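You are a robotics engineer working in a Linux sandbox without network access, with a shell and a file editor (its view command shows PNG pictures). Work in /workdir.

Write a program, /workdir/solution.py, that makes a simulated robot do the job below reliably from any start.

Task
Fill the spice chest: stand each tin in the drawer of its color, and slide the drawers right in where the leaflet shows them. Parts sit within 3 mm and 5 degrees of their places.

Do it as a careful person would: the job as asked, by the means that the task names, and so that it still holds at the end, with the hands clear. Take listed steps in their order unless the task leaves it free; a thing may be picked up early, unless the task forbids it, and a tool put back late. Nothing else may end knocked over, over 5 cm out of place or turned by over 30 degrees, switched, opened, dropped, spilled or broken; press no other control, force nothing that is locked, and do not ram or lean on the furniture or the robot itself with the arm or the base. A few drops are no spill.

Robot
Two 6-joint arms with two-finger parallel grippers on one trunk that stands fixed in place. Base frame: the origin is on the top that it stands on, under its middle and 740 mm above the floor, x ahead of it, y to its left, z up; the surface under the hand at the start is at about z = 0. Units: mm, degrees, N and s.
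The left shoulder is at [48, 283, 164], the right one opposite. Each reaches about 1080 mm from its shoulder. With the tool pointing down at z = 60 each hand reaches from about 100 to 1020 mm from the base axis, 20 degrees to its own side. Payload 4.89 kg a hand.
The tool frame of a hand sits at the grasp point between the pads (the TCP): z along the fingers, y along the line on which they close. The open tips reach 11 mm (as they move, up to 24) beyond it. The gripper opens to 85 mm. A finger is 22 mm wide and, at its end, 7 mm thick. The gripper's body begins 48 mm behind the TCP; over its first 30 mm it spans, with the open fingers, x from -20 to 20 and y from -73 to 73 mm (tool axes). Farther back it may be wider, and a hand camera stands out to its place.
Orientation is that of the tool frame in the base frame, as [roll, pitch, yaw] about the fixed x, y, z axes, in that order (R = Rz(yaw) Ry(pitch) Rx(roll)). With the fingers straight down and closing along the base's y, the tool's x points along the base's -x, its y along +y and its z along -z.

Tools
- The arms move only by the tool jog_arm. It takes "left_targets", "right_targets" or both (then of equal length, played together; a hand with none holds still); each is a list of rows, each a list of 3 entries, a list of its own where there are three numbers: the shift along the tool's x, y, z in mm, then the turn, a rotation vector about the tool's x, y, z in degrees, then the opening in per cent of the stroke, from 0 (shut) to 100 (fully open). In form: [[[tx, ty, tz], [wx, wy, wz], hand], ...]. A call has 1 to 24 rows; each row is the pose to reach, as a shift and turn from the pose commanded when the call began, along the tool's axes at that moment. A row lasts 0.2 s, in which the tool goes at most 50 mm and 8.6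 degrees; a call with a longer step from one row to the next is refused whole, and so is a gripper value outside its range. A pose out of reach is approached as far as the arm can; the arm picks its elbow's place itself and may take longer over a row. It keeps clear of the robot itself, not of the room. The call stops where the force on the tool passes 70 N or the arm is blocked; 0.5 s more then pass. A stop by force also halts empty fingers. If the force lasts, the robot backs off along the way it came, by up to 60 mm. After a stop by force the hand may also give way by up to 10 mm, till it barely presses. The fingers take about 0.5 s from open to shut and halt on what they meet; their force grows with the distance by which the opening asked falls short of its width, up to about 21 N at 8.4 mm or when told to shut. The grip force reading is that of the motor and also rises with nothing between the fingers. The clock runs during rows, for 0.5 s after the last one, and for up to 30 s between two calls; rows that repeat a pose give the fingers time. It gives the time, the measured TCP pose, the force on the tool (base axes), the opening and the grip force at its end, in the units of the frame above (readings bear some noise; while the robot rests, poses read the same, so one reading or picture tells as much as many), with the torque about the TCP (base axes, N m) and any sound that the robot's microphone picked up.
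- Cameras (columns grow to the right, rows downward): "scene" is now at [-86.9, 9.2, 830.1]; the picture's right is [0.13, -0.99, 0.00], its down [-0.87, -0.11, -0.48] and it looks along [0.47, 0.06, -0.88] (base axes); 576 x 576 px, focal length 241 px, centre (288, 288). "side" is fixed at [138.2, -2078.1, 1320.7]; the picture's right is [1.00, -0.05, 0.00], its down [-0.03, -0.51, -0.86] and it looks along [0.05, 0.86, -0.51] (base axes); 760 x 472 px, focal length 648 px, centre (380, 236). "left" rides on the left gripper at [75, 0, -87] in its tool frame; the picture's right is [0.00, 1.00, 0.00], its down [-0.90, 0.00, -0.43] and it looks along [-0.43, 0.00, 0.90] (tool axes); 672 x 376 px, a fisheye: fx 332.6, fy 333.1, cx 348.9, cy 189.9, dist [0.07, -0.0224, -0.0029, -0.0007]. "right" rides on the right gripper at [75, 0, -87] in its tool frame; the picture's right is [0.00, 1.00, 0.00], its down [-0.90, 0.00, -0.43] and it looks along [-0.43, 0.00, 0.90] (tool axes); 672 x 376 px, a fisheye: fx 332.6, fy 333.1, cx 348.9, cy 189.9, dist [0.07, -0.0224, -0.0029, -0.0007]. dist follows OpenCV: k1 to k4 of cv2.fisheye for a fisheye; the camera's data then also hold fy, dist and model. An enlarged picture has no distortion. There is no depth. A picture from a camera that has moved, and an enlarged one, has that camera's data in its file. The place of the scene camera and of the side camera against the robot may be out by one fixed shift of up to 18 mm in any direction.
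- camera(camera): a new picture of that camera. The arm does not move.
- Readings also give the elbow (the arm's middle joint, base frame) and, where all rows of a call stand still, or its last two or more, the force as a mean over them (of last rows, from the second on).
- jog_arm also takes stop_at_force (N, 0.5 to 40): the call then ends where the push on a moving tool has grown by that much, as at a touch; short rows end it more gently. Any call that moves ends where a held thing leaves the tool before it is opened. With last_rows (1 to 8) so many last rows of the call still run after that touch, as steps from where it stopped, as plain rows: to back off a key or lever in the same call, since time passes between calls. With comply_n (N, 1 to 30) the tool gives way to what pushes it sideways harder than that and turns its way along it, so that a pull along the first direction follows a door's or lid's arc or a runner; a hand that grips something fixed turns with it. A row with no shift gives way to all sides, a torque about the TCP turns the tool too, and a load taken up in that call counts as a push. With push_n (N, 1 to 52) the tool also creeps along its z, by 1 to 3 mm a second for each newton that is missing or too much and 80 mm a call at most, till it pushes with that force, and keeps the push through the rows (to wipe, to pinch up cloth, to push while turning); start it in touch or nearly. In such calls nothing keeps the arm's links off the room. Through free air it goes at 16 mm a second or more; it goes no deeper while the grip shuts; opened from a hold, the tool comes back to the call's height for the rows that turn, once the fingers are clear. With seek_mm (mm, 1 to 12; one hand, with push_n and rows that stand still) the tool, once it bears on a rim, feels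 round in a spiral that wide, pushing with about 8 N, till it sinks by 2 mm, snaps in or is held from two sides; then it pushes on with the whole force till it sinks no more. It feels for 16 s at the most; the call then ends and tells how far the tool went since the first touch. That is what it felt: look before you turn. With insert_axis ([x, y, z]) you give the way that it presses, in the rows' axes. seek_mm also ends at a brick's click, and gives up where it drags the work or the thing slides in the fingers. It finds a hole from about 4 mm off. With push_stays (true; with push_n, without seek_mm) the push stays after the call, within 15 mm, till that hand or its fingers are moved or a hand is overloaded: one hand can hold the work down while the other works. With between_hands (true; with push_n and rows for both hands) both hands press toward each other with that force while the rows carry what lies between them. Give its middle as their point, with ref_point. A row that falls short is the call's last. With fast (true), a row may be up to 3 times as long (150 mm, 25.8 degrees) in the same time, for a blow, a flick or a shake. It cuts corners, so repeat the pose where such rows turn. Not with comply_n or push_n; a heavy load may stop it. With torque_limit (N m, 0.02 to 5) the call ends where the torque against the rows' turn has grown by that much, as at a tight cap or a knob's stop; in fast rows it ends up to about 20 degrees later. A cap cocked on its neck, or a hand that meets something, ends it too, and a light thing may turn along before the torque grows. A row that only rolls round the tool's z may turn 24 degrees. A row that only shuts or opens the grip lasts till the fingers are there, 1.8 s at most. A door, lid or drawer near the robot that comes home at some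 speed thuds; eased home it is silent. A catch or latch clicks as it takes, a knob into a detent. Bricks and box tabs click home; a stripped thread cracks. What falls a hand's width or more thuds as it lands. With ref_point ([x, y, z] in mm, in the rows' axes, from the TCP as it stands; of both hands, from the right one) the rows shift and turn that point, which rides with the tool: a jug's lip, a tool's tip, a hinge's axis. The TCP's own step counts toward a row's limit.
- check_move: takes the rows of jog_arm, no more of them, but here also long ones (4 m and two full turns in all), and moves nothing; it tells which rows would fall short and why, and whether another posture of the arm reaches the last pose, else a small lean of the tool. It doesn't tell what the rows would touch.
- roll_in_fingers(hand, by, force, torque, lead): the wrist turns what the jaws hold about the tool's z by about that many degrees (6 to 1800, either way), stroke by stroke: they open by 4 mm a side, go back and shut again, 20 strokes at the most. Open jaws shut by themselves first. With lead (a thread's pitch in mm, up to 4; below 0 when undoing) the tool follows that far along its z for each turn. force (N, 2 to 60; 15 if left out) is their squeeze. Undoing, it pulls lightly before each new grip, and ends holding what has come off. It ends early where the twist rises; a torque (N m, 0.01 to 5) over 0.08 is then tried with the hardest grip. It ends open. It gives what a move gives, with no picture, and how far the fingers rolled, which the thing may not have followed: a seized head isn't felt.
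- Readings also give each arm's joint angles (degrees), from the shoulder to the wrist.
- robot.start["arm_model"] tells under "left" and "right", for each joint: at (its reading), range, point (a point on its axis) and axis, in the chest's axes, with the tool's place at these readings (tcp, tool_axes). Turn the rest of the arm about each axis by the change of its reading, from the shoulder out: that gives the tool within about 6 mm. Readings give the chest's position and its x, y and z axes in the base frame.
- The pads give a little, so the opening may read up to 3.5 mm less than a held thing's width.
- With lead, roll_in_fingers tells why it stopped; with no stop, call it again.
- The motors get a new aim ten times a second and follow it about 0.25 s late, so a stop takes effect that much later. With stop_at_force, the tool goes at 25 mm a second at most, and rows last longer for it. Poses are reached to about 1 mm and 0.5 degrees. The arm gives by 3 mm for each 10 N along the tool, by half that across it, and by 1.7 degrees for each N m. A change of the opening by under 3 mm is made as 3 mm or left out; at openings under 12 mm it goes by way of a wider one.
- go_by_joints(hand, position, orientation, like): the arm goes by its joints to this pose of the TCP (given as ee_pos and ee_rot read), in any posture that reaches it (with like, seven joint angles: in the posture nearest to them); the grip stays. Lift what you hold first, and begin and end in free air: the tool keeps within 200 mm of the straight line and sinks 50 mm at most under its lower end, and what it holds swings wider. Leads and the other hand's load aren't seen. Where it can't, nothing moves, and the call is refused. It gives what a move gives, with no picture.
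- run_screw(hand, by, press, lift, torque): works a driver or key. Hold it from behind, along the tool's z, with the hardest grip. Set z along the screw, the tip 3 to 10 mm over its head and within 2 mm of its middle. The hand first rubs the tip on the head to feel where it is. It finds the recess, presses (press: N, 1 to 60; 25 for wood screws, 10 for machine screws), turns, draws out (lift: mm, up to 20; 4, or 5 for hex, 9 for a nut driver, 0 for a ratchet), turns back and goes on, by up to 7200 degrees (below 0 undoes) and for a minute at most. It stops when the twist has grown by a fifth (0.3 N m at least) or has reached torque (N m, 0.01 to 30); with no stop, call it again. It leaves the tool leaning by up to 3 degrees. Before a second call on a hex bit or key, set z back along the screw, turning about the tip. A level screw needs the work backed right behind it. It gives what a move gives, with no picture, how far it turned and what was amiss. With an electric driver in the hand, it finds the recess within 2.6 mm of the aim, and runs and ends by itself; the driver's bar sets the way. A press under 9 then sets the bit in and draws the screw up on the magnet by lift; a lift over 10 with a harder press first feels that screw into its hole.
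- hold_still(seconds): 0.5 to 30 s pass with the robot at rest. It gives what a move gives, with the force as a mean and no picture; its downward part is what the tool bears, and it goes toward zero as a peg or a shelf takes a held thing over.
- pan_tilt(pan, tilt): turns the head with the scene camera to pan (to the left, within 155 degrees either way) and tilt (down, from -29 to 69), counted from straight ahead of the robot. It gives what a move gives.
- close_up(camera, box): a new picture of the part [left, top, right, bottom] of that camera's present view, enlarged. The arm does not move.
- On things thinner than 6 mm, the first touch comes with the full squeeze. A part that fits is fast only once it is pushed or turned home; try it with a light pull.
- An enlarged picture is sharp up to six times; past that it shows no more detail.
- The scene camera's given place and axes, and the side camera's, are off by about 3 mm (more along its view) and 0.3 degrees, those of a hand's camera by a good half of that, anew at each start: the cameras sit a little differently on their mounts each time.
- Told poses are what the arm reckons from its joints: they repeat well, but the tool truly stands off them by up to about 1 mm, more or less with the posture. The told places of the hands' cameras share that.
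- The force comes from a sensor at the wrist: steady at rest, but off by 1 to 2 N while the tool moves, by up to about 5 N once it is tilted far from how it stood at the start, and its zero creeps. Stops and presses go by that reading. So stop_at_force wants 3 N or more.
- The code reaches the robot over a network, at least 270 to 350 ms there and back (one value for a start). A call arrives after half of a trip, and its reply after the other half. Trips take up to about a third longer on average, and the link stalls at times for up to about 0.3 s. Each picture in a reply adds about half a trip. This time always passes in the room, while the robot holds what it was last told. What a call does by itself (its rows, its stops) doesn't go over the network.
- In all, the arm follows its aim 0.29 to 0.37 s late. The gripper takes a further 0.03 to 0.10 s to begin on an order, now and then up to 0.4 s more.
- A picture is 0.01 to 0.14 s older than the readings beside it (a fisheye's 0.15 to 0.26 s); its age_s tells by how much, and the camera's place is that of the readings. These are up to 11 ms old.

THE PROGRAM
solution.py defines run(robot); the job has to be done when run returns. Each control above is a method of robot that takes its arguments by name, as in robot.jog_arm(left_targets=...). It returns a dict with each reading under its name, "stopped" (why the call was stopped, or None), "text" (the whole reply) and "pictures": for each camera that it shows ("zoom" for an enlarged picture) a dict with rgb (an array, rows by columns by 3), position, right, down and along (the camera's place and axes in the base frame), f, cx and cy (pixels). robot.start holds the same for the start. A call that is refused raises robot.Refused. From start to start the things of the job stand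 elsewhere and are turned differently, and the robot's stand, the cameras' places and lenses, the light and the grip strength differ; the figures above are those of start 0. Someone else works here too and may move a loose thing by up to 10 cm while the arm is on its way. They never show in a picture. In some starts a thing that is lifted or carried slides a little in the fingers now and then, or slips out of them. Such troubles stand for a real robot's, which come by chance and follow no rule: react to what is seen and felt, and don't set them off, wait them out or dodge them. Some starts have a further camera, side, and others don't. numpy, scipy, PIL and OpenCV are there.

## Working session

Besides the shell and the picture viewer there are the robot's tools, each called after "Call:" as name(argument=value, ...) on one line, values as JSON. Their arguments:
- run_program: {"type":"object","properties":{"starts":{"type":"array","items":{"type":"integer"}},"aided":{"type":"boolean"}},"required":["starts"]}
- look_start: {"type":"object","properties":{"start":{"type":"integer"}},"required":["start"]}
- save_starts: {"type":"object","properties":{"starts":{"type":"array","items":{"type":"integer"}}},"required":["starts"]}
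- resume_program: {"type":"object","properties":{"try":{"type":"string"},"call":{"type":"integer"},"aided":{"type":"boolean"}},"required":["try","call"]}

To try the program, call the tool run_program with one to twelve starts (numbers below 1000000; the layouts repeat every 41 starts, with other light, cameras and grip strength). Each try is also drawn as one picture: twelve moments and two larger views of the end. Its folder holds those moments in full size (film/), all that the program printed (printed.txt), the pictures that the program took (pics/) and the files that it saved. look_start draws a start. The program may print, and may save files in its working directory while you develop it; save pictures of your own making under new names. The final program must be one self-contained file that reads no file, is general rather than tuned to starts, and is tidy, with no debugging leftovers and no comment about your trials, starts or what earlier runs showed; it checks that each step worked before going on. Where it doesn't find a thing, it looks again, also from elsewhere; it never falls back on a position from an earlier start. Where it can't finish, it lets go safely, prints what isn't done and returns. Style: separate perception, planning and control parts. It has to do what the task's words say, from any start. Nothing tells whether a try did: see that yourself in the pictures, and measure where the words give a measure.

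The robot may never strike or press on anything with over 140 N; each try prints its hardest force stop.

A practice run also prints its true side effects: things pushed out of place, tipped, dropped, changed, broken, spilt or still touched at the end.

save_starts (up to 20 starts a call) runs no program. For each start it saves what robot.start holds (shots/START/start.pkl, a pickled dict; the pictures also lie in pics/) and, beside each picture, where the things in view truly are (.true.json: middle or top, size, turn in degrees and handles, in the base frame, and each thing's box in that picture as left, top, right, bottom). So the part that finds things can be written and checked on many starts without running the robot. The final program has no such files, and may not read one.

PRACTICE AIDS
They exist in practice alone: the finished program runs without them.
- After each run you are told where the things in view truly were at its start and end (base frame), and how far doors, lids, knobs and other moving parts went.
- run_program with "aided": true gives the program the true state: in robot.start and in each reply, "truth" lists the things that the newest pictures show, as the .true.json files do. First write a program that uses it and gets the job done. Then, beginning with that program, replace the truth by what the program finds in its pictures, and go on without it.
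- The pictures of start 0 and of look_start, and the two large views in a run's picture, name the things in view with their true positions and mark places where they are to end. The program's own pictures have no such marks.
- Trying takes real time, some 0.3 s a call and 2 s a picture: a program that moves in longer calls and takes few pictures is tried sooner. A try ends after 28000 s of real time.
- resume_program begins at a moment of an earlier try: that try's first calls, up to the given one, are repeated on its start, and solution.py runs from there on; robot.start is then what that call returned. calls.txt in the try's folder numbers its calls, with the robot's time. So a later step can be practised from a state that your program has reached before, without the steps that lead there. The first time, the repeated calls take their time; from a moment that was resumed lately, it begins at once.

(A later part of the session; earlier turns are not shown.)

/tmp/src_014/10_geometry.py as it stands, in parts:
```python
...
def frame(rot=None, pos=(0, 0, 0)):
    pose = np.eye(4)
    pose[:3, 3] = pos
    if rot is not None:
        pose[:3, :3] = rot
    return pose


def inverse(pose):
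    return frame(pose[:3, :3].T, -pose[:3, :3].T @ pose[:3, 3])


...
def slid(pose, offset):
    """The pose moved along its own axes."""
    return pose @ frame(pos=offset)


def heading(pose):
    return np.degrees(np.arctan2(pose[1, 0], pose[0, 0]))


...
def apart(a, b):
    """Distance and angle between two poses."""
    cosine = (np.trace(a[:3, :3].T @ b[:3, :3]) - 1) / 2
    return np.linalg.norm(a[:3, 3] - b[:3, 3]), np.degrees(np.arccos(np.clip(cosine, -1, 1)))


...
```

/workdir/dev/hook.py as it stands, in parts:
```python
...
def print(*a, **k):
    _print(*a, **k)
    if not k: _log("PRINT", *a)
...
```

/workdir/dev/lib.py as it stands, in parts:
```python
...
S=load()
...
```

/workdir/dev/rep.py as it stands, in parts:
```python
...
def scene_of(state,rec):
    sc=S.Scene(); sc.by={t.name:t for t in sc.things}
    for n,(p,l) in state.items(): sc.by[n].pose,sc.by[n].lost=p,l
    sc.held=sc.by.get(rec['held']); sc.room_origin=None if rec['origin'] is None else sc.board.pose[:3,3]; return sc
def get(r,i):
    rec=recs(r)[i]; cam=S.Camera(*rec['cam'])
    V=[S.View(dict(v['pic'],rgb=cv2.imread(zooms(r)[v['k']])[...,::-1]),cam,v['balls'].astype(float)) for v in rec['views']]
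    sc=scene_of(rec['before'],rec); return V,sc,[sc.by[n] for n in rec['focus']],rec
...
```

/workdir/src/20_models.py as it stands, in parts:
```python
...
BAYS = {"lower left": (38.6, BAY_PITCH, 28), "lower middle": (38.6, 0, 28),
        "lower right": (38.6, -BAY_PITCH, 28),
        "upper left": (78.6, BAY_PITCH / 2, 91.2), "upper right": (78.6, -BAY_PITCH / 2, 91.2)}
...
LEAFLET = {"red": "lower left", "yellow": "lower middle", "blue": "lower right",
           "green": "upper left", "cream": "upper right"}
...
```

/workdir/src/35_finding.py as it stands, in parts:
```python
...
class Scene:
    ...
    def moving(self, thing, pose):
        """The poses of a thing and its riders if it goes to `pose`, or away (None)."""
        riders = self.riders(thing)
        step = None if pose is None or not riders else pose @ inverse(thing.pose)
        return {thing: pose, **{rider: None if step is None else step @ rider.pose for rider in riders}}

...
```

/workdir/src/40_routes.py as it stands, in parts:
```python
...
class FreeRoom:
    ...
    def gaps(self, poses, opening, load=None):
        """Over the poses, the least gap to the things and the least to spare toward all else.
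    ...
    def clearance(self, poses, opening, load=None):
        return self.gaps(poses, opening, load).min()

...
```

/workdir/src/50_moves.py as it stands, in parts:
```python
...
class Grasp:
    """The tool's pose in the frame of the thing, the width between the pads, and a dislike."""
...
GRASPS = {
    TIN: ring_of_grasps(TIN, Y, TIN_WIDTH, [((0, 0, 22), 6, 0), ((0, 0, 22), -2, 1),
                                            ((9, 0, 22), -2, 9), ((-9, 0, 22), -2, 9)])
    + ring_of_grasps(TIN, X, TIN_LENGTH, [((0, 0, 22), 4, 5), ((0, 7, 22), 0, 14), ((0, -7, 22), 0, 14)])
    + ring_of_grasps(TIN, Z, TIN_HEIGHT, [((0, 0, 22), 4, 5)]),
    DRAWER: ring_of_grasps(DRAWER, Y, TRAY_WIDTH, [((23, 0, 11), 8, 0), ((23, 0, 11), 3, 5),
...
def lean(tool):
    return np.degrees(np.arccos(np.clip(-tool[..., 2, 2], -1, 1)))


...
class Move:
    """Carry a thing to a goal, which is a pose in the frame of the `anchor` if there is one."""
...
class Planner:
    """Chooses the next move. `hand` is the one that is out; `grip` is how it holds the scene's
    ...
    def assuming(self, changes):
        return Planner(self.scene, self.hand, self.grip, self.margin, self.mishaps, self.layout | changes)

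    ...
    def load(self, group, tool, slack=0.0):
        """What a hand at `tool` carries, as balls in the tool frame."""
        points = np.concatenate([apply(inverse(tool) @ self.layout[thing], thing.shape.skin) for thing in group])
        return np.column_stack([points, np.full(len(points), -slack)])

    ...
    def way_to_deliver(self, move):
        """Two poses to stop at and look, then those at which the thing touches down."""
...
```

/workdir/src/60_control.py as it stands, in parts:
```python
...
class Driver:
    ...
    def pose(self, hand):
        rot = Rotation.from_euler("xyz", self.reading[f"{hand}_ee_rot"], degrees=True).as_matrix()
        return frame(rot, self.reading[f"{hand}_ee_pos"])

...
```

```bash
cd /workdir && cat src/70_job.py; cat dev/hook.py
```

```text
# ======================================================================================
# The job
# ======================================================================================

WIDE_BOX, NEAR_BOX = (124, 0, 574, 250), (149, 20, 549, 376)
HOME_WITHIN = 1.8
# How far a tin may stand off the middle of its tray; each new attempt is judged a little more mildly.
FIRST_PLAY, MORE_PLAY = 1.4, 0.4
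MOVES_PER_COLOUR, ROUNDS, MOST_KNOCKS = 16, 2, 3


@contextlib.contextmanager
def reporting(subject):
    """Tells of a trouble and lets the job go on."""
    try:
        yield
    except Trouble as trouble:
        print(f"{subject}: {trouble}.")


class Job:
    """Looks, plans one move, makes it, checks it, and so on until the chest is full."""

    def __init__(self, robot):
        self.driver, self.scene = Driver(robot), Scene()
        self.cameras = {hand: Camera(inverse(self.driver.pose(hand)) @ told_pose(robot.start["pictures"][hand]))
                        for hand in ARMS}
        self.hand, self.grip = "right", None
        self.mishaps, self.play = [], FIRST_PLAY

    @property
    def tool(self):
        return self.driver.pose(self.hand)

    def planner(self, under_way=True):
        if self.scene.held:
            self.scene.put(self.scene.held, self.tool @ inverse(self.grip.tool))
        return Planner(self.scene, self.hand, self.grip, 0.0 if under_way else 2.0, self.mishaps)

    def next_move(self, colour):
        return (self.planner(under_way=False).next_move(colour, self.play)
                or self.planner().next_move(colour, self.play))

    # ----- going about

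    def room(self, hand):
        scene, other_arm = self.scene, self.driver.balls(OTHER[hand])
        if scene.room_origin is None:
            return FreeRoom(ARMS[hand], UNSEEN_WORK, unseen_surroundings(self.driver.balls("left")), other_arm)
        things = scene.hulls(scene.moving(scene.held, None) if scene.held else {})
        return FreeRoom(ARMS[hand], things, surroundings(scene.room_origin), other_arm)

    def path_to(self, goal, hand=None):
        hand, plan = hand or self.hand, self.planner()
        load = plan.load(plan.group(self.scene.held), self.tool) if self.scene.held else None
        return self.room(hand).route(self.driver.pose(hand), goal, self.driver.opening(hand), load)

    def travel(self, goal, hand=None):
        path = self.path_to(goal, hand)
        if path is None:
            raise Trouble("there is no free way for the arm")
        self.follow(path, hand, step=30 if self.scene.held else 44)

    def follow(self, path, hand=None, **how):
        stopped = self.driver.follow(hand or self.hand, path, **how)
        self.check_grip()
        if stopped:
            self.driver.knocks += bool(self.driver.reading["stopped"])
            raise Trouble(f"the arm was stopped on its way: {stopped}")

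    def go(self, *poses, step=25, **guards):
        self.follow(Leg.chain(self.tool, *poses), step=step, **guards)

    def feel_to(self, pose, step, force):
        """Goes gently toward a pose until something is touched; tells how much of the way is left."""
        way = unit((pose - self.tool)[:3, 3])
        self.driver.move(self.hand, pose, step, stop_at_force=force)
        self.check_grip()
        return (pose - self.tool)[:3, 3] @ way

    def check_grip(self):
        held = self.scene.held
        if held and self.driver.opening(self.hand) < max(self.grip.width - 8, 2):
            self.let_go(self.grip.width + 18)
            self.lose(held)
            raise Trouble(f"the {held.name} slipped out of the fingers")

    def let_go(self, opening):
        self.planner()
        self.scene.held = self.grip = None
        self.driver.set_opening(self.hand, opening)

    def lose(self, thing):
        """Notes that a thing lies somewhere below where it was."""
        self.scene.put(thing, shifted(thing.pose, min(0, 45 - thing.middle[2]) * Z))
        for each in self.scene.moving(thing, None):
            each.lost = True

    def use(self, hand):
        """Parks the arm that is out if the other one is wanted."""
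        if hand != self.hand:
            self.travel(PARKED[self.hand])
            self.hand = hand
        if self.cameras[hand].board_tone is None:
            self.survey([self.scene.chest.pose[1, 3]])

    def leave_the_start(self):
        """Draws both hands straight back from under the shelf, and parks the left arm."""
        for hand in ARMS:
            self.driver.set_opening(hand, FULL_OPENING)
        for hand in sorted(ARMS, key=lambda hand: self.driver.pose(hand)[0, 3]):
            pose = self.driver.pose(hand)
            alone = FreeRoom(ARMS[hand], NOTHING, NOTHING, self.driver.balls(OTHER[hand]))
            ends = [shifted(pose, (x - pose[0, 3]) * X) for x in range(230, int(pose[0, 3]), 20)]
            ends.sort(key=lambda end: end[0, 3] - 4 * min(alone.clearance(end, FULL_OPENING), 10))
            paths = (Leg.chain(pose, end) for end in ends)
            path = next((path for path in paths if alone.allows(path, FULL_OPENING)), None)
            if path:
                self.follow(path, hand)
        if self.path_to(PARKED["left"], "left") is None:
            self.travel(PARKED["right"], "right")
        self.travel(PARKED["left"], "left")

    # ----- looking

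    def view(self, box, masked=None):
        """A picture from where the hand is, with the robot and the `masked` thing left out."""
        balls = [MAST, MAST_FOOT_BALLS] + [self.driver.balls(hand) for hand in ARMS]
        if masked:
            balls.append([(*apply(self.tool @ inverse(self.grip.tool), masked.shape.middle), masked.shape.size)])
        return View(self.driver.close_up(self.hand, box), self.cameras[self.hand], np.concatenate(balls))

    def look(self, *focus):
        """Measures these things, and what the hand holds, from where the hand is."""
        view, held = self.view(NEAR_BOX), self.scene.held
        if held:
            self.scene.put(held, view.tool @ inverse(self.grip.tool))
        self.scene.update([view], (*focus, held))
        if held:
            self.grip = Grasp(inverse(held.pose) @ view.tool, self.grip.width)

    def survey(self, ys, x=215, z=352):
        """Looks down on the top from a row of places; a hand's first pictures also set up its camera."""
        camera, views = self.cameras[self.hand], []
        if not self.scene.held:
            self.driver.set_opening(self.hand, FULL_OPENING)
        for y in ys:
            path = next(filter(None, (self.path_to(pointing_down(x + ahead, y, z - ahead / 2))
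                                      for ahead in (0, 40, -40, 80))), None)
            if path:
                self.follow(path)
                views.append(self.view(WIDE_BOX, masked=self.scene.held))
        if views and camera.board_tone is None:
            camera.offset, camera.board_tone = find_eye_offset(views), find_board_tone(views)
        if views:
            self.planner()
            self.scene.update(views)

    def find(self, things):
        """Looks for lost things near where they were, then all over; tells whether all are found."""
        def lost():
            return [thing for thing in (self.scene.board, self.scene.chest, *things) if thing.lost]

        for thing in lost():
            if thing.lost and thing.pose is not None:
                x, y, _ = thing.middle
                with reporting("Looking"):
                    self.survey([y - 45, y + 45], x=np.clip(x + 20, 190, 330), z=260)
        for turn_number, (x, z) in enumerate(((215, 352), (215, 352), (300, 270), (170, 280))):
            if not lost():
                break
            with reporting("Looking"):
                if turn_number and not self.scene.held:
                    self.travel(PARKED[self.hand])
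                    self.hand = OTHER[self.hand]
                self.survey(60 + ARMS[self.hand].side * np.array([240, 80, -80, -270]), x, z)
        for thing in lost():
            print(f"The {thing.name} was not found.")
        return not lost()

    def inspect_bay(self, colour):
        """Measures the chest, and the drawer if it is there, from close before the bay."""
        self.driver.set_opening(self.hand, FULL_OPENING)
        self.travel(self.scene.bay(colour) @ pointing_down(-25, 0, 115))
        self.look(self.scene.chest, *[self.scene.drawers[colour]] * (self.scene.way_left(colour) is not None))

    # ----- the moves

    def fetch(self, move):
        """Picks the thing up, unless it turns out to lie otherwise than the move was planned for."""
        thing, grasp, planned = move.thing, move.grasp, move.thing.pose
        way = self.planner().way_to_take(thing, self.hand, grasp)
        if way is None:
            return
        self.driver.set_opening(self.hand, way.opening)
        self.travel(slid(way.poses[-1], -HOVER * Z))
        group, load = self.planner().group(thing), self.load_of(thing)
        self.look(*group)
        plan = self.planner()
        if thing.lost or not close(planned, thing.pose, 9, 7) or self.load_of(thing) not in (load, "centred"):
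            return
        way = plan.way_to_take(thing, self.hand, grasp)
        if way is None or not plan.way_to_deliver(move):
            return
        tool = way.poses[-1]
        self.driver.set_opening(self.hand, way.opening)
        self.go(slid(tool, -(HOVER - 10) * Z))
        if self.feel_to(tool, step=4, force=6) > 4:
            self.back_off()
            raise Trouble(f"the fingers met something on their way down to the {thing.name}")
        self.driver.set_opening(self.hand, 0)
        if not -5 < self.driver.opening(self.hand) - grasp.width < 3:
            self.driver.set_opening(self.hand, way.opening)
            self.back_off()
            raise Trouble(f"the fingers did not close on the {thing.name} as they should")
        self.scene.held, self.grip = thing, grasp.as_taken(inverse(thing.pose) @ self.tool)
        self.go(*way.poses[1::-1])

    def load_of(self, thing):
        """Whether a thing is empty, or has a tin in it that is centred or off centre."""
        if not self.scene.riders(thing):
            return "empty"
        return "off centre" if self.scene.off_centre(thing.colour) > self.play else "centred"

    def back_off(self):
        self.go(slid(self.tool, -HOVER * Z))

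    def deliver(self, move):
        """Brings the held thing to its goal, measuring both at two stops on the way in."""
        self.travel(self.fresh_way(move).poses[0])
        planned, anchors = move.target, [move.anchor] if move.anchor else []
        self.look(*anchors)
        way = self.fresh_way(move)
        if not close(planned, move.target, 9, 7):
            return
        above = shifted(way.poses[1], 45 * Z)
        self.go(above)
        try:
            if self.feel_to(way.poses[1], step=5, force=6) > 2.5:
                raise Trouble(f"the {move.thing.name} met something on its way down")
            self.look()
            way = self.fresh_way(move)
            self.go(way.poses[1])
            height = self.touch_down(way.poses[2])
            if move.anchor is self.scene.chest:
                self.slide_in(*(shifted(pose, (height + 1.4) * Z) for pose in way.poses[2:]))
        except Trouble:
            self.go(way.poses[1], above, step=10)
            raise
        self.let_go(way.opening)
        self.play += MORE_PLAY * (move.anchor in self.scene.parts)
        self.back_off()
        self.look(*self.planner().group(move.thing), *anchors)

    def touch_down(self, pose):
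        """Lowers the held thing until it bears on something; tells how far above the pose that is."""
        height = self.feel_to(shifted(pose, -OVERSHOOT * Z), step=2.5, force=4) - OVERSHOOT
        if height > 3:
            raise Trouble(f"the {self.scene.held.name} did not come down as far as it should")
        return height

    def slide_in(self, mouth, inside):
        """Lifts the held drawer just off the ledge and takes it into its bay as far as the fingers go."""
        self.go(mouth)
        if self.feel_to(inside, step=2.5, force=6) > 5:
            self.go(mouth, step=10)
            raise Trouble(f"the {self.scene.held.name} did not go in")
        self.feel_to(shifted(self.tool, -2 * Z), step=2.5, force=4)

    def fresh_way(self, move):
        move.grasp = self.grip
        way = None if move.anchor and move.anchor.lost else self.planner().way_to_deliver(move)
        if way is None:
            raise Trouble(f"the {move.thing.name} cannot go where it was meant to")
        return way

    def push_home(self, push):
        way = self.planner().way_to_push(push)
        self.driver.set_opening(self.hand, 0)
        self.travel(way.poses[0])
        if self.feel_to(way.poses[1], step=5, force=6) > 2.5:
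            self.back_off()
            raise Trouble(f"the fingers met something before the {push.thing.name}")
        short = self.feel_to(way.poses[2], step=2.5, force=5)
        bay = self.scene.bay(push.thing.colour)
        self.scene.put(push.thing, slid(bay, -max(short - OVERSHOOT, 0) * X))
        self.go(shifted(self.tool, -10 * bay[:3, 0]), shifted(self.tool, -10 * bay[:3, 0] + HOVER * Z))
        self.inspect_bay(push.thing.colour)

    def make(self, move):
        """Makes a move, and keeps in mind where the hand was to go if that goes wrong."""
        with reporting(move.thing.name.capitalize()):
            self.use(move.hand)
            if isinstance(move, Push):
                with self.aiming_at(self.planner().way_to_push(move).poses[-1]):
                    self.push_home(move)
                return
            if not self.scene.held:
                with self.aiming_at(move.thing.pose @ move.grasp.tool):
                    if move.anchor is self.scene.chest:
                        self.inspect_bay(move.thing.colour)
                    self.fetch(move)
            if self.scene.held:
                with self.aiming_at(move.target @ self.grip.tool):
                    self.deliver(move)

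    @contextlib.contextmanager
    def aiming_at(self, tool):
        try:
            yield
        except Trouble:
            self.mishaps.append((self.hand, tool))
            raise

    # ----- the whole

    def done(self, colour):
        left = self.scene.way_left(colour)
        return (self.scene.loaded(colour) and not self.scene.drawers[colour].lost
                and left is not None and left < HOME_WITHIN)

    def fill(self, colour):
        """Makes moves until the drawer of this colour is filled and in, or none is left to try."""
        self.mishaps, self.play = [], FIRST_PLAY
        pair = [self.scene.drawers[colour], self.scene.tins[colour]]
        for _ in range(MOVES_PER_COLOUR):
            if self.done(colour):
                return
            if self.driver.knocks > MOST_KNOCKS:
                raise Trouble("the arm keeps meeting something")
            move = self.find(pair) and self.next_move(colour)
            if not move:
                print(f"No way was found to go on with the {colour} drawer.")
                return
            self.make(move)
            if move.thing not in pair:
                self.find([move.thing])

    def set_down(self):
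        """Puts down what the hand holds: in a free place or, failing that, right where it is."""
        for _ in range(5):
            move = self.scene.held and self.planner().put_aside(self.scene.held)
            if move:
                self.make(move)
        if self.scene.held:
            self.feel_to(shifted(self.tool, -self.tool[2, 3] * Z), step=5, force=5)
            self.let_go(self.grip.width + 10)
            self.back_off()

    def check_chest(self):
        """Takes the hand clear of the chest and looks over all drawers that are in."""
        self.driver.set_opening(self.hand, FULL_OPENING)
        self.travel(self.scene.chest.pose @ pointing_down(-20, 0, 190))
        self.look(*self.scene.riders(self.scene.chest))

    def run(self):
        self.leave_the_start()
        self.find(self.scene.parts)
        if self.scene.chest.lost:
            raise Trouble("the chest was not found")
        for _ in range(ROUNDS):
            for colour in LEAFLET:
                self.fill(colour)
                self.set_down()
            self.check_chest()
            if all(map(self.done, LEAFLET)):
                break
        self.travel(self.scene.chest.pose @ pointing_down(-80, 0, 330))


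def run(robot):
    job = Job(robot)
    with reporting("Gave up"):
        job.run()
    with reporting("Letting go"):
        job.set_down()
    open_steps = [colour for colour in LEAFLET if not job.done(colour)]
    print(f"Not done: {', '.join(open_steps)}." if open_steps else "All five drawers are filled and in.")


# ---- dev hook ----
import pickle as _pk, time as _tm, traceback as _tb
_L = open("log.txt", "w", buffering=1); _U = []; _st = {"n": 0, "truth": {}, "job": None, "calls": 0}
_NAMES = {"cinnamon tin": "red tin", "ginger tin": "yellow tin", "cloves tin": "blue tin", "nutmeg tin": "green tin",
          "allspice tin": "cream tin", "spice chest": "chest"}
def _log(*a): print(f"[{_st['calls']}|{_st['job'].driver.reading.get('time_s', 0):.0f}]", *a, file=_L)
def _r(v, k=1): return np.round(np.asarray(v, float), k).tolist()
_print = print
def print(*a, **k):
    _print(*a, **k)
    if not k: _log("PRINT", *a)
def _wrap(cls, name):
    def deco(f):
        old = getattr(cls, name); setattr(cls, name, lambda self, *a, **k: f(old, self, *a, **k))
    return deco
@_wrap(Job, "__init__")
def _(old, self, robot): old(self, robot); _st["job"] = self
@_wrap(Driver, "close_up")
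def _(old, self, hand, box):
    r = self.robot.close_up(camera=hand, box=[int(v) for v in box]); _st["calls"] += 1
    t = r.get("truth") or []
    if isinstance(t, dict): t = t.get("things", [])
    for x in t: _st["truth"][_NAMES.get(x["name"], x["name"].replace(" spice", ""))] = x
    return r["pictures"]["zoom"]
@_wrap(Driver, "_jog")
def _(old, self, hand, poses, **g):
    s = old(self, hand, poses, **g); _st["calls"] += 1
    p = self.pose(hand); e = (p - poses[-1])[:3, 3]
    t = self.reading.get("text", "")
    for ln in t.splitlines():
        if "sound" in ln.lower() or "microphone" in ln.lower() or "heard" in ln.lower(): _log("SOUND", ln[:150])
    _log("   jog", hand[0], len(poses), _r(p[:3, 3]), "err", _r(e), round(float(apart(p, poses[-1])[1]), 1), "op", self.reading[hand + "_gripper_width"],
         "F", _r(self.force(hand)), g or "", ("STOP " + str(s)[:90]) if s else "")
    return s
@_wrap(View, "__init__")
def _(old, self, picture, camera, balls):
    old(self, picture, camera, balls)
    self.rec = dict(k=_st["n"], pic={k: v for k, v in picture.items() if k != "rgb"}, balls=balls.astype(np.float32)); _st["n"] += 1
def _state(sc): return {t.name: (t.pose, t.lost) for t in sc.things}
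@_wrap(Scene, "update")
def _(old, self, views, focus=()):
    before, t0, c = _state(self), _tm.process_time(), views[0].camera
    rec = dict(views=[v.rec for v in views], cam=(c.mount, c.offset, c.board_tone), before=before, held=self.held and self.held.name,
               origin=self.room_origin, focus=[f.name for f in focus if f], truth=dict(_st["truth"]), call=_st["calls"])
    _st["q"] = {}
    old(self, views, focus)
    rec["after"] = _state(self); _U.append(rec); _pk.dump(_U, open("updates.pkl", "wb"))
    _log(f"LOOK #{len(_U) - 1} {_tm.process_time() - t0:.1f}s held={rec['held']}")
    for t in self.things[1:]:
        b = before[t.name]; x = _st["truth"].get(t.name); s = ""
        if t.pose is not None and x:
            dy = (heading(t.pose) - x["yaw"] - 90 + 90) % 180 - 90
            s = f"err {_r(t.middle - x['centre'])} yaw {dy:.1f} tilt {tilt(t.pose):.1f}/{x['tilt']}"
        moved = t.pose is not None and b[0] is not None and not close(t.pose, b[0], 0.01, 0.01)
        if t in focus or t.lost != b[1] or t.lost or (moved and not close(t.pose, b[0], 3, 3)):
            d = f"d {_r(t.middle - apply(b[0], t.shape.middle))} {apart(t.pose, b[0])[1]:.1f}" if moved else ""
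            _log("     ", t.name, "LOST" if t.lost else "", f"q{_st['q'].get(t.name, -1):.2f}", "" if t.pose is None else _r(t.middle, 0), d, s)
    _st["truth"] = {}
@_wrap(Scene, "_follow")
def _(old, self, part, *a, **k):
    q = old(self, part, *a, **k); _st["q"][part.name] = q; return q
@_wrap(Job, "make")
def _(old, self, m):
    if isinstance(m, Push): _log("MOVE push", m.thing.name, m.hand)
    else: _log("MOVE", m.thing.name, m.hand, "->", m.anchor.name if m.anchor else _r(m.goal[:3, 3], 0), f"w{m.grasp.width} c{m.grasp.cost} lean {lean(m.target @ m.grasp.tool):.0f}")
    return old(self, m)
```

```bash
cd /workdir && grep PRINT runs/020_*/log.txt; cat lg.sh
```

```text
runs/020_start20/log.txt:[357|796] PRINT All five drawers are filled and in.
runs/020_start28/log.txt:[343|741] PRINT All five drawers are filled and in.
runs/020_start30/log.txt:[347|752] PRINT All five drawers are filled and in.
runs/020_start32/log.txt:[39|89] PRINT Red drawer: the red drawer slipped out of the fingers.
runs/020_start32/log.txt:[370|789] PRINT All five drawers are filled and in.
runs/020_start33/log.txt:[336|732] PRINT All five drawers are filled and in.
runs/020_start34/log.txt:[36|78] PRINT Red tin: the fingers did not close on the red tin as they should.
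runs/020_start34/log.txt:[422|913] PRINT All five drawers are filled and in.
runs/020_start36/log.txt:[148|328] PRINT Yellow drawer: the yellow drawer cannot go where it was meant to.
runs/020_start36/log.txt:[329|720] PRINT Cream tin: the cream tin slipped out of the fingers.
runs/020_start36/log.txt:[386|850] PRINT All five drawers are filled and in.
runs/020_start37/log.txt:[326|688] PRINT All five drawers are filled and in.
runs/020_start38/log.txt:[337|728] PRINT All five drawers are filled and in.
runs/020_start39/log.txt:[119|255] PRINT Yellow drawer: the yellow drawer slipped out of the fingers.
runs/020_start39/log.txt:[218|459] PRINT Blue drawer: the blue drawer slipped out of the fingers.
runs/020_start39/log.txt:[395|824] PRINT All five drawers are filled and in.
runs/020_start40/log.txt:[330|738] PRINT Cream drawer: the cream drawer cannot go where it was meant to.
runs/020_start40/log.txt:[375|827] PRINT All five drawers are filled and in.
runs/020_start5017/log.txt:[332|756] PRINT All five drawers are filled and in.
#!/bin/bash
# lg.sh run from to  (call numbers)
f=$(ls -d /workdir/runs/$1 /workdir/runs/$1* 2>/dev/null | head -1)/log.txt
awk -F'[][|]' -v a=$2 -v b=$3 '$2>=a && $2<=b' $f | sed "s/{'stop_at_force': \([0-9.]*\)}/f\1/; s/STOP stopped in row \([0-9]*\).*/STOP\1/; s/  */ /g; s/, /,/g" | cut -c1-150
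```

```bash
cd /workdir && ./lg.sh 020_start34 20 60; echo ------; ./lg.sh 020_start36 136 165; echo -----; ./lg.sh 020_start40 318 345
```

```text
[20|46] LOOK #2 0.1s held=red drawer
[20|46] red drawer q0.92 [251.0,-10.0,119.0] d [0.1,0.1,0.1] 0.4 err [-0.4,0.2,-1.4] yaw -0.0 tilt 0.5/1
[21|49] jog r 3 [252.2,-10.1,94.7] err [0.3,-0.3,-0.3] 0.3 op 49.9 F [0.3,0.2,0.0] 
[22|52] jog r 11 [251.6,-9.4,50.2] err [-0.3,0.4,0.2] 0.3 op 49.9 F [-0.1,0.2,0.0] f6 
[23|52] LOOK #3 0.1s held=red drawer
[23|52] red drawer q0.93 [250.0,-9.0,54.0] d [-0.1,-0.0,-0.2] 0.3 err [-1.0,0.0,-1.0] yaw 0.0 tilt 0.5/0
[24|54] jog r 1 [251.6,-9.4,50.2] err [-0.3,0.3,-0.0] 0.2 op 49.9 F [0.2,-0.1,-0.3] 
[25|56] jog r 9 [251.7,-10.5,37.6] err [-0.2,-0.8,3.4] 0.2 op 49.9 F [0.0,0.1,0.9] f4 STOP9
[26|58] jog r 2 [251.7,-10.4,37.5] err [0.0,0.1,-0.1] 0.0 op 67.8 F [0.1,0.2,0.5] 
[27|60] jog r 5 [252.3,-9.6,107.6] err [0.4,1.0,0.1] 0.4 op 67.8 F [0.0,0.4,-0.3] 
[28|60] LOOK #4 0.1s held=None
[28|60] red drawer q0.89 [250.0,-10.0,43.0] d [-0.5,0.5,0.7] 0.2 err [-1.2,0.0,-0.5] yaw 0.1 tilt 0.0/0
[28|60] MOVE red tin right -> red drawer w38.0 c1 lean 0
[29|62] jog r 2 [252.2,-9.6,107.3] err [-0.1,0.0,-0.3] 0.1 op 56.0 F [0.1,0.6,-0.5] 
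[30|66] jog r 17 [366.0,389.9,133.1] err [0.1,-1.0,1.9] 0.2 op 56.0 F [0.0,0.0,-0.4] 
[31|66] LOOK #5 0.4s held=None
[31|66] red tin q0.82 [366.0,390.0,36.0] d [-0.2,-0.5,-0.0] 0.6 err [-0.3,-0.6,0.0] yaw -0.1 tilt 0.0/0
[32|69] jog r 2 [366.1,391.0,120.6] err [0.4,0.6,-0.6] 0.3 op 56.0 F [0.2,0.3,0.5] 
[33|73] jog r 17 [365.6,391.0,61.4] err [-0.1,0.6,0.2] 0.2 op 56.0 F [0.2,-0.2,0.1] f6 
[34|75] jog r 2 [365.6,391.0,61.5] err [0.0,0.0,0.1] 0.1 op 0.0 F [0.1,0.0,0.2] 
[35|77] jog r 2 [365.6,391.0,61.5] err [0.0,0.0,0.0] 0.0 op 55.7 F [0.2,0.0,0.2] 
[36|78] jog r 5 [365.8,390.1,131.2] err [0.2,-0.5,-0.3] 0.0 op 55.7 F [-0.2,0.3,-0.3] 
[36|78] PRINT Red tin: the fingers did not close on the red tin as they should.
[36|78] MOVE red tin right -> red drawer w38.0 c1 lean 0
[37|80] jog r 1 [365.8,390.2,131.1] err [0.1,-0.2,-0.1] 0.3 op 55.7 F [-0.1,0.5,-0.5] 
[38|80] LOOK #6 0.4s held=None
[38|80] red tin q0.17 [376.0,477.0,36.0] d [10.6,86.9,-0.1] 2.5 err [-0.7,-1.7,-0.0] yaw 0.4 tilt 0.0/0
[38|80] MOVE red tin right -> red drawer w38.0 c1 lean 15
[39|83] jog r 4 [376.3,453.2,128.5] err [-0.6,0.6,0.6] 0.2 op 55.7 F [-0.1,-0.1,-0.1] 
[40|83] LOOK #7 0.4s held=None
[40|83] red tin q0.84 [377.0,478.0,36.0] d [0.5,0.4,-0.0] 0.5 err [-0.2,-1.3,-0.0] yaw -0.1 tilt 0.0/0
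[41|85] jog r 2 [377.8,455.5,118.1] err [0.7,-0.1,-0.1] 0.3 op 55.7 F [0.1,-0.1,0.1] 
[42|89] jog r 17 [376.4,471.1,60.5] err [-0.5,-0.1,0.3] 0.2 op 55.7 F [-0.1,-0.2,0.3] f6 
[43|92] jog r 2 [376.5,471.0,60.7] err [0.1,-0.1,0.2] 0.0 op 38.1 F [0.5,0.0,2.7] 
[44|94] jog r 6 [377.4,471.5,135.7] err [0.5,0.3,-0.5] 0.4 op 38.1 F [-0.1,0.2,-1.6] 
[45|99] jog r 19 [230.9,-10.0,164.5] err [-1.4,-0.0,-0.4] 0.4 op 38.1 F [0.1,0.5,-0.9] 
[46|99] LOOK #8 0.4s held=red tin
[46|99] red drawer q0.83 [251.0,-10.0,43.0] d [1.5,-0.3,-0.0] 0.1 err [0.3,-0.3,-0.5] yaw 0.1 tilt 0.0/0
[46|99] red tin q0.91 [222.0,-10.0,135.0] d [-3.4,-0.0,-3.9] 0.0 err [-2.2,-0.1,-3.8] yaw -0.0 tilt 0.4/0
[47|101] jog r 4 [270.7,-9.6,141.9] err [-0.2,0.7,0.4] 0.2 op 38.1 F [-0.1,0.0,-0.7] 
[48|104] jog r 11 [270.9,-10.4,96.5] err [-0.0,-0.1,0.0] 0.2 op 38.1 F [-0.3,0.0,-0.4] f6 
[49|104] LOOK #9 0.6s held=red tin
[49|104] red tin q0.87 [263.0,-10.0,69.0] d [1.5,0.1,1.8] 0.2 err [-0.7,-0.4,-2.0] yaw 0.0 tilt 0.2/0
[50|107] jog r 1 [269.9,-10.5,94.1] err [0.5,-0.1,-0.6] 0.3 op 38.1 F [-0.2,0.5,-0.4] 
[51|111] jog r 15 [269.5,-9.9,65.2] err [0.1,0.5,2.3] 0.3 op 38.1 F [0.3,0.0,0.6] f4 STOP15
[52|112] jog r 2 [269.5,-9.9,65.2] err [0.0,0.0,0.0] 0.0 op 56.3 F [-0.1,-0.2,0.0] 
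[53|114] jog r 5 [286.8,-10.5,132.4] err [-0.9,-0.5,-0.4] 0.1 op 56.0 F [-0.1,0.0,-0.6] 
[54|114] LOOK #10 0.1s held=None
[54|114] red drawer q0.89 [252.0,-10.0,43.0] d [0.5,0.2,-0.0] 0.0 err [0.8,-0.1,-0.5] yaw 0.1 tilt 0.0/0
[54|114] red tin q0.88 [261.0,-10.0,40.0] d [0.4,-0.4,1.7] 0.3 err [-0.6,-0.2,0.0] yaw 0.1 tilt 0.0/0
[54|114] MOVE red drawer right -> chest w49.8 c0 lean 0
[55|116] jog r 2 [286.7,-10.5,132.3] err [-0.1,0.0,-0.1] 0.0 op 85.1 F [-0.2,-0.2,-0.6] 
[56|122] jog r 24 [341.7,203.3,156.2] err [-0.2,-0.2,0.3] 0.2 op 85.1 F [-0.4,-0.3,-0.2] 
[57|124] jog r 2 [344.6,214.5,157.2] err [0.0,0.8,0.2] 0.3 op 85.1 F [-0.1,-0.3,-0.5] 
[58|124] LOOK #11 0.6s held=None
[58|124] chest q0.80 [408.0,150.0,107.0] d [-0.9,0.0,-0.0] 0.2 err [-0.5,0.1,-0.0] yaw 0.1 tilt 0.0/0
[59|126] jog r 2 [344.5,214.4,157.3] err [-0.1,-0.1,0.1] 0.1 op 67.8 F [-0.2,-0.4,-0.3] 
[60|129] jog r 8 [253.1,-10.1,107.7] err [-0.3,0.0,-0.6] 0.1 op 67.8 F [0.1,0.1,0.1] 
------
[136|300] jog r 2 [294.2,99.7,156.6] err [-0.1,0.1,0.0] 0.2 op 67.8 F [-0.4,-1.0,-1.3] 
[137|303] jog r 14 [181.3,258.0,108.5] err [-0.9,-0.7,0.2] 0.3 op 67.8 F [0.9,-1.1,-1.8] 
[138|303] LOOK #30 0.9s held=None
[138|303] yellow drawer q0.89 [182.0,260.0,43.0] d [-0.0,-0.1,-0.0] 0.2 err [0.1,-0.8,-0.5] yaw 0.7 tilt 0.0/0
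[138|303] yellow tin q0.74 [184.0,251.0,40.0] d [0.0,-0.6,-0.0] 0.2 err [1.7,0.4,0.0] yaw -0.3 tilt 0.0/0
[139|306] jog r 2 [182.4,258.4,98.8] err [0.2,-0.2,0.5] 0.0 op 67.8 F [0.5,-0.9,-1.1] 
[140|311] jog r 17 [182.5,259.1,37.8] err [0.3,0.5,-0.5] 0.0 op 67.8 F [0.6,-0.4,-1.6] f6 
[141|313] jog r 2 [182.4,259.1,37.8] err [-0.1,0.0,0.0] 0.0 op 49.9 F [0.2,-0.1,-1.5] 
[142|315] jog r 6 [181.7,258.6,114.5] err [-0.5,0.0,0.2] 0.0 op 49.9 F [0.5,-1.1,-1.9] 
[143|319] jog r 14 [269.9,100.0,135.2] err [0.8,-0.1,-0.6] 0.2 op 49.9 F [0.6,-1.2,-2.3] 
[144|319] LOOK #31 0.1s held=yellow drawer
[144|319] chest q0.91 [359.0,100.0,107.0] d [0.1,0.2,-0.0] 0.0 err [0.5,0.3,0.0] yaw 0.0 tilt 0.0/0
[144|319] yellow drawer q0.95 [268.0,100.0,140.0] d [-0.5,-0.1,0.1] 0.1 err [-0.1,0.2,0.3] yaw -0.1 tilt 0.2/0
[145|322] jog r 3 [269.7,100.0,117.0] err [-0.1,-0.4,0.3] 0.5 op 49.9 F [0.1,-1.1,-1.5] 
[146|325] jog r 11 [269.6,100.8,71.6] err [-0.2,0.4,-0.1] 0.3 op 49.9 F [0.5,-0.9,-1.5] f6 
[147|325] LOOK #32 0.1s held=yellow drawer
[147|325] yellow drawer q0.94 [268.0,101.0,77.0] d [-0.0,-0.0,0.1] 0.1 err [-0.1,-0.1,0.0] yaw -0.2 tilt 0.3/0
[148|328] jog r 8 [269.2,100.1,117.2] err [-0.6,-0.3,0.5] 0.3 op 49.9 F [-0.4,-1.0,-3.0] 
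[148|328] PRINT Yellow drawer: the yellow drawer cannot go where it was meant to.
[148|328] MOVE yellow drawer right -> [180.0,120.0,14.0] w49.8 c0.0 lean 0
[149|331] jog r 5 [203.2,120.4,112.8] err [0.6,0.0,-0.8] 0.2 op 49.9 F [1.3,-1.4,-2.5] 
[150|331] LOOK #33 0.1s held=yellow drawer
[150|331] yellow drawer q0.96 [201.0,120.0,119.0] d [0.0,-0.0,0.1] 0.1 err [0.0,0.1,0.6] yaw 0.1 tilt 0.2/0
[151|334] jog r 3 [202.2,120.1,94.6] err [-0.4,-0.3,0.1] 0.4 op 49.9 F [0.2,-0.7,-2.3] 
[152|337] jog r 11 [202.7,120.5,50.1] err [0.1,0.1,0.6] 0.3 op 49.9 F [0.4,-0.4,-1.4] f6 
[153|337] LOOK #34 0.1s held=yellow drawer
[153|337] yellow drawer q0.95 [201.0,121.0,55.0] d [0.0,-0.0,-0.1] 0.0 err [0.0,0.5,0.1] yaw 0.1 tilt 0.2/0
[154|339] jog r 1 [202.6,120.5,49.7] err [0.0,0.1,0.1] 0.5 op 49.9 F [0.3,-1.3,-1.5] 
[155|341] jog r 9 [202.9,120.2,37.6] err [0.3,-0.2,4.0] 0.2 op 49.9 F [0.2,-0.8,-0.9] f4 STOP8
[156|343] jog r 2 [202.9,120.2,37.6] err [0.0,0.0,0.0] 0.1 op 67.8 F [0.3,-0.9,-1.2] 
[157|345] jog r 5 [202.8,120.0,107.6] err [-0.2,-0.2,0.0] 0.0 op 67.8 F [0.1,-1.4,-1.1] 
[158|345] LOOK #35 0.2s held=None
[158|345] yellow drawer q0.93 [201.0,120.0,42.0] d [-0.3,0.0,-0.0] 0.1 err [0.0,0.1,-0.5] yaw 0.0 tilt 0.0/0
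[158|345] yellow tin q0.87 [211.0,121.0,40.0] d [1.4,-0.4,-0.0] 0.1 err [0.5,0.1,-0.0] yaw -1.0 tilt 0.0/0
[158|345] MOVE yellow drawer right -> chest w49.8 c0 lean 0
[159|347] jog r 2 [202.9,120.1,107.5] err [0.1,0.1,-0.1] 0.0 op 84.8 F [0.0,-1.2,-1.1] 
[160|350] jog r 5 [294.1,100.9,157.4] err [-0.5,0.6,0.4] 0.2 op 84.8 F [0.9,-1.5,-1.4] 
[161|350] LOOK #36 0.2s held=None
[161|350] chest q0.83 [359.0,100.0,107.0] d [-0.3,-0.2,0.0] 0.0 err [0.1,0.1,0.0] yaw 0.1 tilt 0.0/0
[162|352] jog r 2 [294.1,101.0,157.5] err [0.0,0.1,0.1] 0.0 op 67.8 F [0.6,-1.0,-1.5] 
[163|354] jog r 5 [203.3,120.0,108.0] err [0.7,-0.1,-0.3] 0.4 op 67.8 F [0.6,-0.5,-1.5] 
[164|354] LOOK #37 0.1s held=None
[164|354] yellow drawer q0.93 [201.0,120.0,42.0] d [0.2,0.2,-0.0] 0.2 err [0.2,0.3,-0.5] yaw 0.2 tilt 0.0/0
[164|354] yellow tin q0.84 [212.0,121.0,40.0] d [0.2,0.1,-0.0] 0.2 err [0.7,0.2,-0.0] yaw -0.8 tilt 0.0/0
[165|356] jog r 2 [202.8,119.8,98.6] err [0.0,-0.5,0.3] 0.3 op 67.8 F [0.0,-0.8,-1.9] 
-----
[318|714] jog r 2 [214.9,202.2,65.4] err [0.0,0.0,0.1] 0.0 op 55.9 F [0.0,-0.1,0.2] 
[319|716] jog r 5 [197.7,201.3,132.9] err [-0.0,-0.8,-0.4] 0.1 op 55.9 F [-0.5,0.2,-0.6] 
[320|716] LOOK #67 0.1s held=None
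[320|716] cream drawer q0.90 [221.0,202.0,43.0] d [0.1,-0.1,0.0] 0.5 err [-0.0,0.6,-0.5] yaw -0.4 tilt 0.0/0
[320|716] cream tin q0.84 [230.0,203.0,40.0] d [-0.3,0.7,-0.6] 0.6 err [0.1,0.9,0.0] yaw -0.4 tilt 0.0/0
[320|716] MOVE cream drawer right -> chest w49.8 c0 lean 0
[321|719] jog r 2 [197.8,201.3,132.9] err [0.1,0.0,0.0] 0.1 op 85.1 F [-0.1,-0.2,-0.5] 
[322|722] jog r 9 [335.1,-30.1,220.4] err [-0.1,0.9,0.2] 0.4 op 85.1 F [0.1,0.0,0.2] 
[323|722] LOOK #68 0.2s held=None
[323|722] chest q0.83 [360.0,1.0,107.0] d [0.0,-0.1,0.0] 0.1 err [1.1,0.6,0.0] yaw 0.1 tilt 0.0/0
[324|724] jog r 2 [335.4,-30.1,220.7] err [0.3,0.0,0.3] 0.2 op 68.1 F [0.1,0.6,0.3] 
[325|727] jog r 9 [223.4,202.1,108.7] err [0.8,0.5,0.4] 0.4 op 68.1 F [-0.3,-0.4,-0.4] 
[326|727] LOOK #69 0.5s held=None
[326|727] cream drawer q0.85 [220.0,201.0,43.0] d [-0.5,-0.1,-0.0] 0.0 err [-0.6,0.5,-0.5] yaw -0.4 tilt 0.0/0
[326|727] cream tin q0.74 [230.0,203.0,40.0] d [-0.5,-0.1,-0.0] 0.0 err [-0.4,0.7,0.0] yaw -0.4 tilt 0.0/0
[327|730] jog r 2 [222.2,201.8,99.0] err [0.2,0.3,0.7] 0.6 op 68.1 F [0.3,-0.2,0.3] 
[328|734] jog r 17 [222.2,201.5,37.2] err [0.2,0.0,-1.1] 0.3 op 68.1 F [0.2,0.8,0.2] f6 
[329|736] jog r 2 [222.1,201.4,37.4] err [-0.1,-0.1,0.2] 0.0 op 49.9 F [0.4,0.0,0.7] 
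[330|738] jog r 6 [221.9,201.1,114.2] err [-0.1,-0.4,-0.1] 0.4 op 49.9 F [-0.1,0.0,-1.2] 
[330|738] PRINT Cream drawer: the cream drawer cannot go where it was meant to.
[330|738] MOVE cream drawer right -> [180.0,160.0,14.0] w49.8 c0.0 lean 0
[331|741] jog r 4 [203.0,160.3,113.8] err [0.0,-0.0,0.4] 0.3 op 49.9 F [0.3,0.8,-0.7] 
[332|741] LOOK #70 0.1s held=cream drawer
[332|741] cream drawer q0.92 [201.0,160.0,119.0] d [0.2,-0.2,0.2] 0.2 err [-0.6,0.3,0.2] yaw -0.1 tilt 0.3/0
[333|743] jog r 3 [202.8,161.1,94.5] err [0.0,0.6,0.3] 0.4 op 49.9 F [-0.3,-0.1,-1.1] 
[334|746] jog r 11 [202.8,160.2,49.2] err [0.0,-0.3,0.0] 0.2 op 49.9 F [0.3,0.6,-0.3] f6 
[335|746] LOOK #71 0.1s held=cream drawer
[335|746] cream drawer q0.96 [201.0,160.0,54.0] d [-0.0,-0.0,-0.0] 0.0 err [-0.7,0.2,0.3] yaw 0.2 tilt 0.2/0
[336|748] jog r 1 [202.8,160.3,49.1] err [0.0,-0.2,-0.1] 0.2 op 49.9 F [0.0,0.8,0.0] 
[337|751] jog r 9 [202.9,160.2,37.6] err [0.1,-0.3,4.4] 0.4 op 49.9 F [0.3,0.1,1.0] f4 STOP8
[338|752] jog r 2 [202.8,160.2,37.5] err [-0.1,0.0,-0.1] 0.1 op 68.1 F [0.3,0.2,0.3] 
[339|754] jog r 5 [202.8,160.1,107.6] err [0.0,-0.3,0.1] 0.1 op 68.1 F [0.1,0.4,-0.5] 
[340|754] LOOK #72 0.2s held=None
[340|754] cream drawer q0.90 [201.0,160.0,42.0] d [0.0,0.5,-0.4] 0.3 err [-0.5,0.4,-0.5] yaw 0.2 tilt 0.0/0
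[340|754] cream tin q0.78 [211.0,162.0,40.0] d [-0.0,0.6,-0.4] 0.3 err [-1.4,1.0,-0.0] yaw 1.2 tilt 0.0/0
[340|754] MOVE cream drawer right -> chest w49.8 c0 lean 0
[341|757] jog r 2 [202.8,160.1,107.4] err [0.0,0.0,-0.2] 0.1 op 85.1 F [-0.2,0.3,-0.3] 
[342|760] jog r 8 [334.5,-30.9,220.3] err [-0.8,0.3,0.1] 0.1 op 85.1 F [-0.3,0.0,-0.5] 
[343|760] LOOK #73 0.2s held=None
[343|760] chest q0.83 [360.0,1.0,107.0] d [-0.0,0.2,0.0] 0.0 err [1.1,0.8,0.0] yaw 0.1 tilt 0.0/0
[344|762] jog r 2 [334.4,-30.9,220.2] err [-0.1,0.0,-0.1] 0.4 op 68.1 F [-0.4,0.3,-0.4] 
[345|765] jog r 8 [203.8,159.8,107.2] err [0.7,-0.6,-1.1] 0.3 op 68.1 F [0.3,0.1,0.6] 
```

```bash
cd /workdir && cat dev/rep.py | head -40; ls dev
```

```text
"replay of recorded scene updates"
import sys; sys.path.insert(0,'/workdir/dev')
from lib import *
import functools,time
@functools.cache
def rundir(r): return sorted(glob.glob(f'/workdir/runs/{r}*'))[0] if r[0]!='/' else r
@functools.cache
def recs(r): return pickle.load(open(rundir(r)+'/updates.pkl','rb'))
@functools.cache
def zooms(r): return sorted(glob.glob(rundir(r)+'/pics/*_zoom.png'),key=lambda p:int(p.split('/')[-1].split('_')[0]))
def scene_of(state,rec):
    sc=S.Scene(); sc.by={t.name:t for t in sc.things}
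    for n,(p,l) in state.items(): sc.by[n].pose,sc.by[n].lost=p,l
    sc.held=sc.by.get(rec['held']); sc.room_origin=None if rec['origin'] is None else sc.board.pose[:3,3]; return sc
def get(r,i):
    rec=recs(r)[i]; cam=S.Camera(*rec['cam'])
    V=[S.View(dict(v['pic'],rgb=cv2.imread(zooms(r)[v['k']])[...,::-1]),cam,v['balls'].astype(float)) for v in rec['views']]
    sc=scene_of(rec['before'],rec); return V,sc,[sc.by[n] for n in rec['focus']],rec
def overlay(view,sc,things=None,k=1):
    im=canvas(view,k)
    for t in things or sc.things[1:]:
        if t.pose is not None and not t.lost and view.may_show(t.middle,t.shape.size): draw(im,view,t.shape,t.pose,sc.company(t.colour,[t]).screens,k=k)
    return im
def crop(view,im,pt,mm,size=440):
    k=im.shape[1]/view.open.shape[1]; c=(view.project(pt)+.5)*k; r=int(mm/view.pixel_size(pt)*k)
    return cv2.resize(cv2.getRectSubPix(im,(2*r,2*r),tuple(map(float,c))),(size,size),interpolation=cv2.INTER_AREA)
def err(t,rec):
    x=rec['truth'].get(t.name)
    if not x or t.pose is None: return None
    return np.array([*(t.middle-x['centre']),(S.heading(t.pose)-x['yaw'])%180-90,S.tilt(t.pose)-x['tilt']])
if __name__=='__main__':
    r=sys.argv[1]; ims=[]
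    for a in sys.argv[2:]:
        V,sc,f,rec=get(r,int(a.rstrip('brn')))
        if a[-1]=='r': sc.update(V,f)
        elif a[-1]!='b': sc=scene_of(rec['after'],rec)
        for v in V:
            im=canvas(v) if a[-1]=='n' else overlay(v,sc); cv2.putText(im,a,(5,20),0,.6,(255,255,255)); ims.append(cv2.copyMakeBorder(im,0,672-im.shape[0],0,672-im.shape[1],0))
    cv2.imwrite('/tmp/o.png',grid(ims,2 if len(ims)<5 else 3,None if len(ims)<5 else (500,500)))
chq.py
collect.py
d1.py
d2.py
d3.py
d4.py
d5.py
d6.py
dims.py
dims2.py
dims3.py
dims_edges.py
ed.py
ex1.py
ex2.py
explore_base.py
fake.py
first.py
held.py
hook.py
kin.py
kin0.py
leave.py
leave2.py
lib.py
pads.py
pfit.py
probe.py
rep.py
seat.py
sim.py
simr.py
stat1.py
tboard.py
theld.py
top.py
trep.py
tsurvey.py
util.py
why.py
```

```bash
cd /workdir && cat > /tmp/w.py <<'E'
import sys; sys.path.insert(0,'/workdir/dev')
from rep import *
np.set_printoptions(precision=2,suppress=True)
def diag(r,i,colour,held_after=True):
    V,sc,f,rec=get(r,i); sc=scene_of(rec['after'],rec); d=sc.drawers[colour]
    if sc.held is None:
        sc.held=d; g=[g for g in S.GRASPS[S.DRAWER] if g.cost==0 and S.lean(g.tool)<1]
        tool=V[0].tool; g=min(g,key=lambda g:S.apart(d.pose@g.tool,tool)[1]); grip=g
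    else: grip=S.Grasp(S.inverse(d.pose)@V[0].tool,49.8)
    print('grip',grip.tool[:3,3],S.lean(grip.tool))
    P=S.Planner(sc,'right',grip,0.0); m=S.Move(d,'right',grip,S.frame(pos=S.BAYS[S.LEAFLET[colour]]),sc.chest)
    print(P.way_to_deliver(m) is not None)
    group=P.group(d); ta=lambda o,u:S.slid(m.target,(-o,0,u))@grip.tool
    room=P.room('right',without=group); load=P.load(group,d.pose@grip.tool); e=S.TRAY_LENGTH+7
    for up in (70,45,20,4): print(up,room.gaps(ta(e,up),49.8,load),room.gaps(ta(e,up),49.8))
    for out in range(30,55,2):
        there=P.assuming(sc.moving(d,S.slid(m.target,-out*S.X)))
        print(out,room.gaps(ta(out,0),49.8),[round(there.room('right').clearance([S.slid(ta(out,0),-b*S.Z) for b in (0,12,25,45,70)],49.8+x),2) for x in (10,7)])
    for t in sc.things: print(t.name,t.middle,round(S.heading(t.pose),1))
diag('020_start36',32,'yellow'); diag('020_start40',69,'cream')
E
python3 /tmp/w.py
```

```text
grip [23.02  0.17 23.58] 0.03310850076461951
False
70 [ 9.76 30.  ] [30. 30.]
45 [ 7. 30.] [30. 30.]
20 [ 8.27 30.  ] [22.28 30.  ]
4 [ 4. 30.] [ 6.83 30.  ]
30 [-11.19  30.  ] [np.float64(-12.32), np.float64(-12.4)]
32 [-11.35  30.  ] [np.float64(-11.33), np.float64(-11.33)]
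34 [-10.45  30.  ] [np.float64(-10.47), np.float64(-10.47)]
36 [-8.48 30.  ] [np.float64(-8.47), np.float64(-8.47)]
38 [-6.48 30.  ] [np.float64(-8.52), np.float64(-8.52)]
40 [-5.29 30.  ] [np.float64(-9.68), np.float64(-8.79)]
42 [-5.29 30.  ] [np.float64(-7.68), np.float64(-7.68)]
44 [-4.96 30.  ] [np.float64(-5.68), np.float64(-5.68)]
46 [-3.37 30.  ] [np.float64(-3.68), np.float64(-3.68)]
48 [-1.49 30.  ] [np.float64(-1.68), np.float64(-1.68)]
50 [ 0.46 30.  ] [np.float64(0.32), np.float64(0.32)]
52 [ 1.94 30.  ] [np.float64(2.32), np.float64(2.32)]
54 [ 1.94 30.  ] [np.float64(4.08), np.float64(3.32)]
board [299.36 100.07   7.  ] 0.1
chest [359.47 100.32 107.  ] 0.0
red drawer [340.79 162.85  70.5 ] -0.1
yellow drawer [267.89 100.87  77.  ] -0.2
blue drawer [ 223.11 -217.7    42.46] 82.3
green drawer [176.97   8.99  42.53] 127.7
cream drawer [103.37 151.84  35.15] -107.3
red tin [350.69 162.13  68.  ] -0.1
yellow tin [276.73 102.34  74.54] -0.2
blue tin [296.96 274.17  36.05] 33.7
green tin [219.87 373.11  36.02] 30.9
cream tin [339.01 -79.95  36.03] -0.1
grip [23.    0.   24.27] 0.0
True
70 [10.78 30.  ] [30. 30.]
45 [ 7. 30.] [30. 30.]
20 [ 8.27 30.  ] [22.7 30. ]
4 [ 4. 30.] [ 6.8 30. ]
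30 [-11.89  30.  ] [np.float64(-10.22), np.float64(-10.81)]
32 [-10.7  30. ] [np.float64(-10.29), np.float64(-10.7)]
34 [-11.41  30.  ] [np.float64(-11.51), np.float64(-11.52)]
36 [-9.41 30.  ] [np.float64(-9.51), np.float64(-9.52)]
38 [-7.56 30.  ] [np.float64(-7.51), np.float64(-7.52)]
40 [-5.56 30.  ] [np.float64(-9.47), np.float64(-8.32)]
42 [-4.8 30. ] [np.float64(-8.73), np.float64(-8.3)]
44 [-4.77 30.  ] [np.float64(-6.73), np.float64(-6.75)]
46 [-3.97 30.  ] [np.float64(-4.73), np.float64(-4.75)]
48 [-2.32 30.  ] [np.float64(-2.73), np.float64(-2.75)]
50 [-0.46 30.  ] [np.float64(-0.73), np.float64(-0.75)]
52 [ 1.46 30.  ] [np.float64(1.27), np.float64(1.25)]
54 [ 2.64 30.  ] [np.float64(3.27), np.float64(3.25)]
board [298.97   1.7    7.  ] 0.1
chest [360.12   0.64 107.  ] 0.1
red drawer [341.   63.6  70.5] 0.6
yellow drawer [340.76   0.21  70.5 ] 0.4
blue drawer [340.79 -63.31  70.5 ] 0.1
green drawer [380.59  31.56 133.7 ] -0.5
cream drawer [220.43 201.49  42.51] -0.4
red tin [350.34  65.13  68.  ] 0.6
yellow tin [351.09  -0.43  68.  ] -179.6
blue tin [352.01 -64.79  68.  ] 0.1
green tin [389.06  32.63 131.2 ] 179.5
cream tin [229.65 202.74  40.01] -0.4
```

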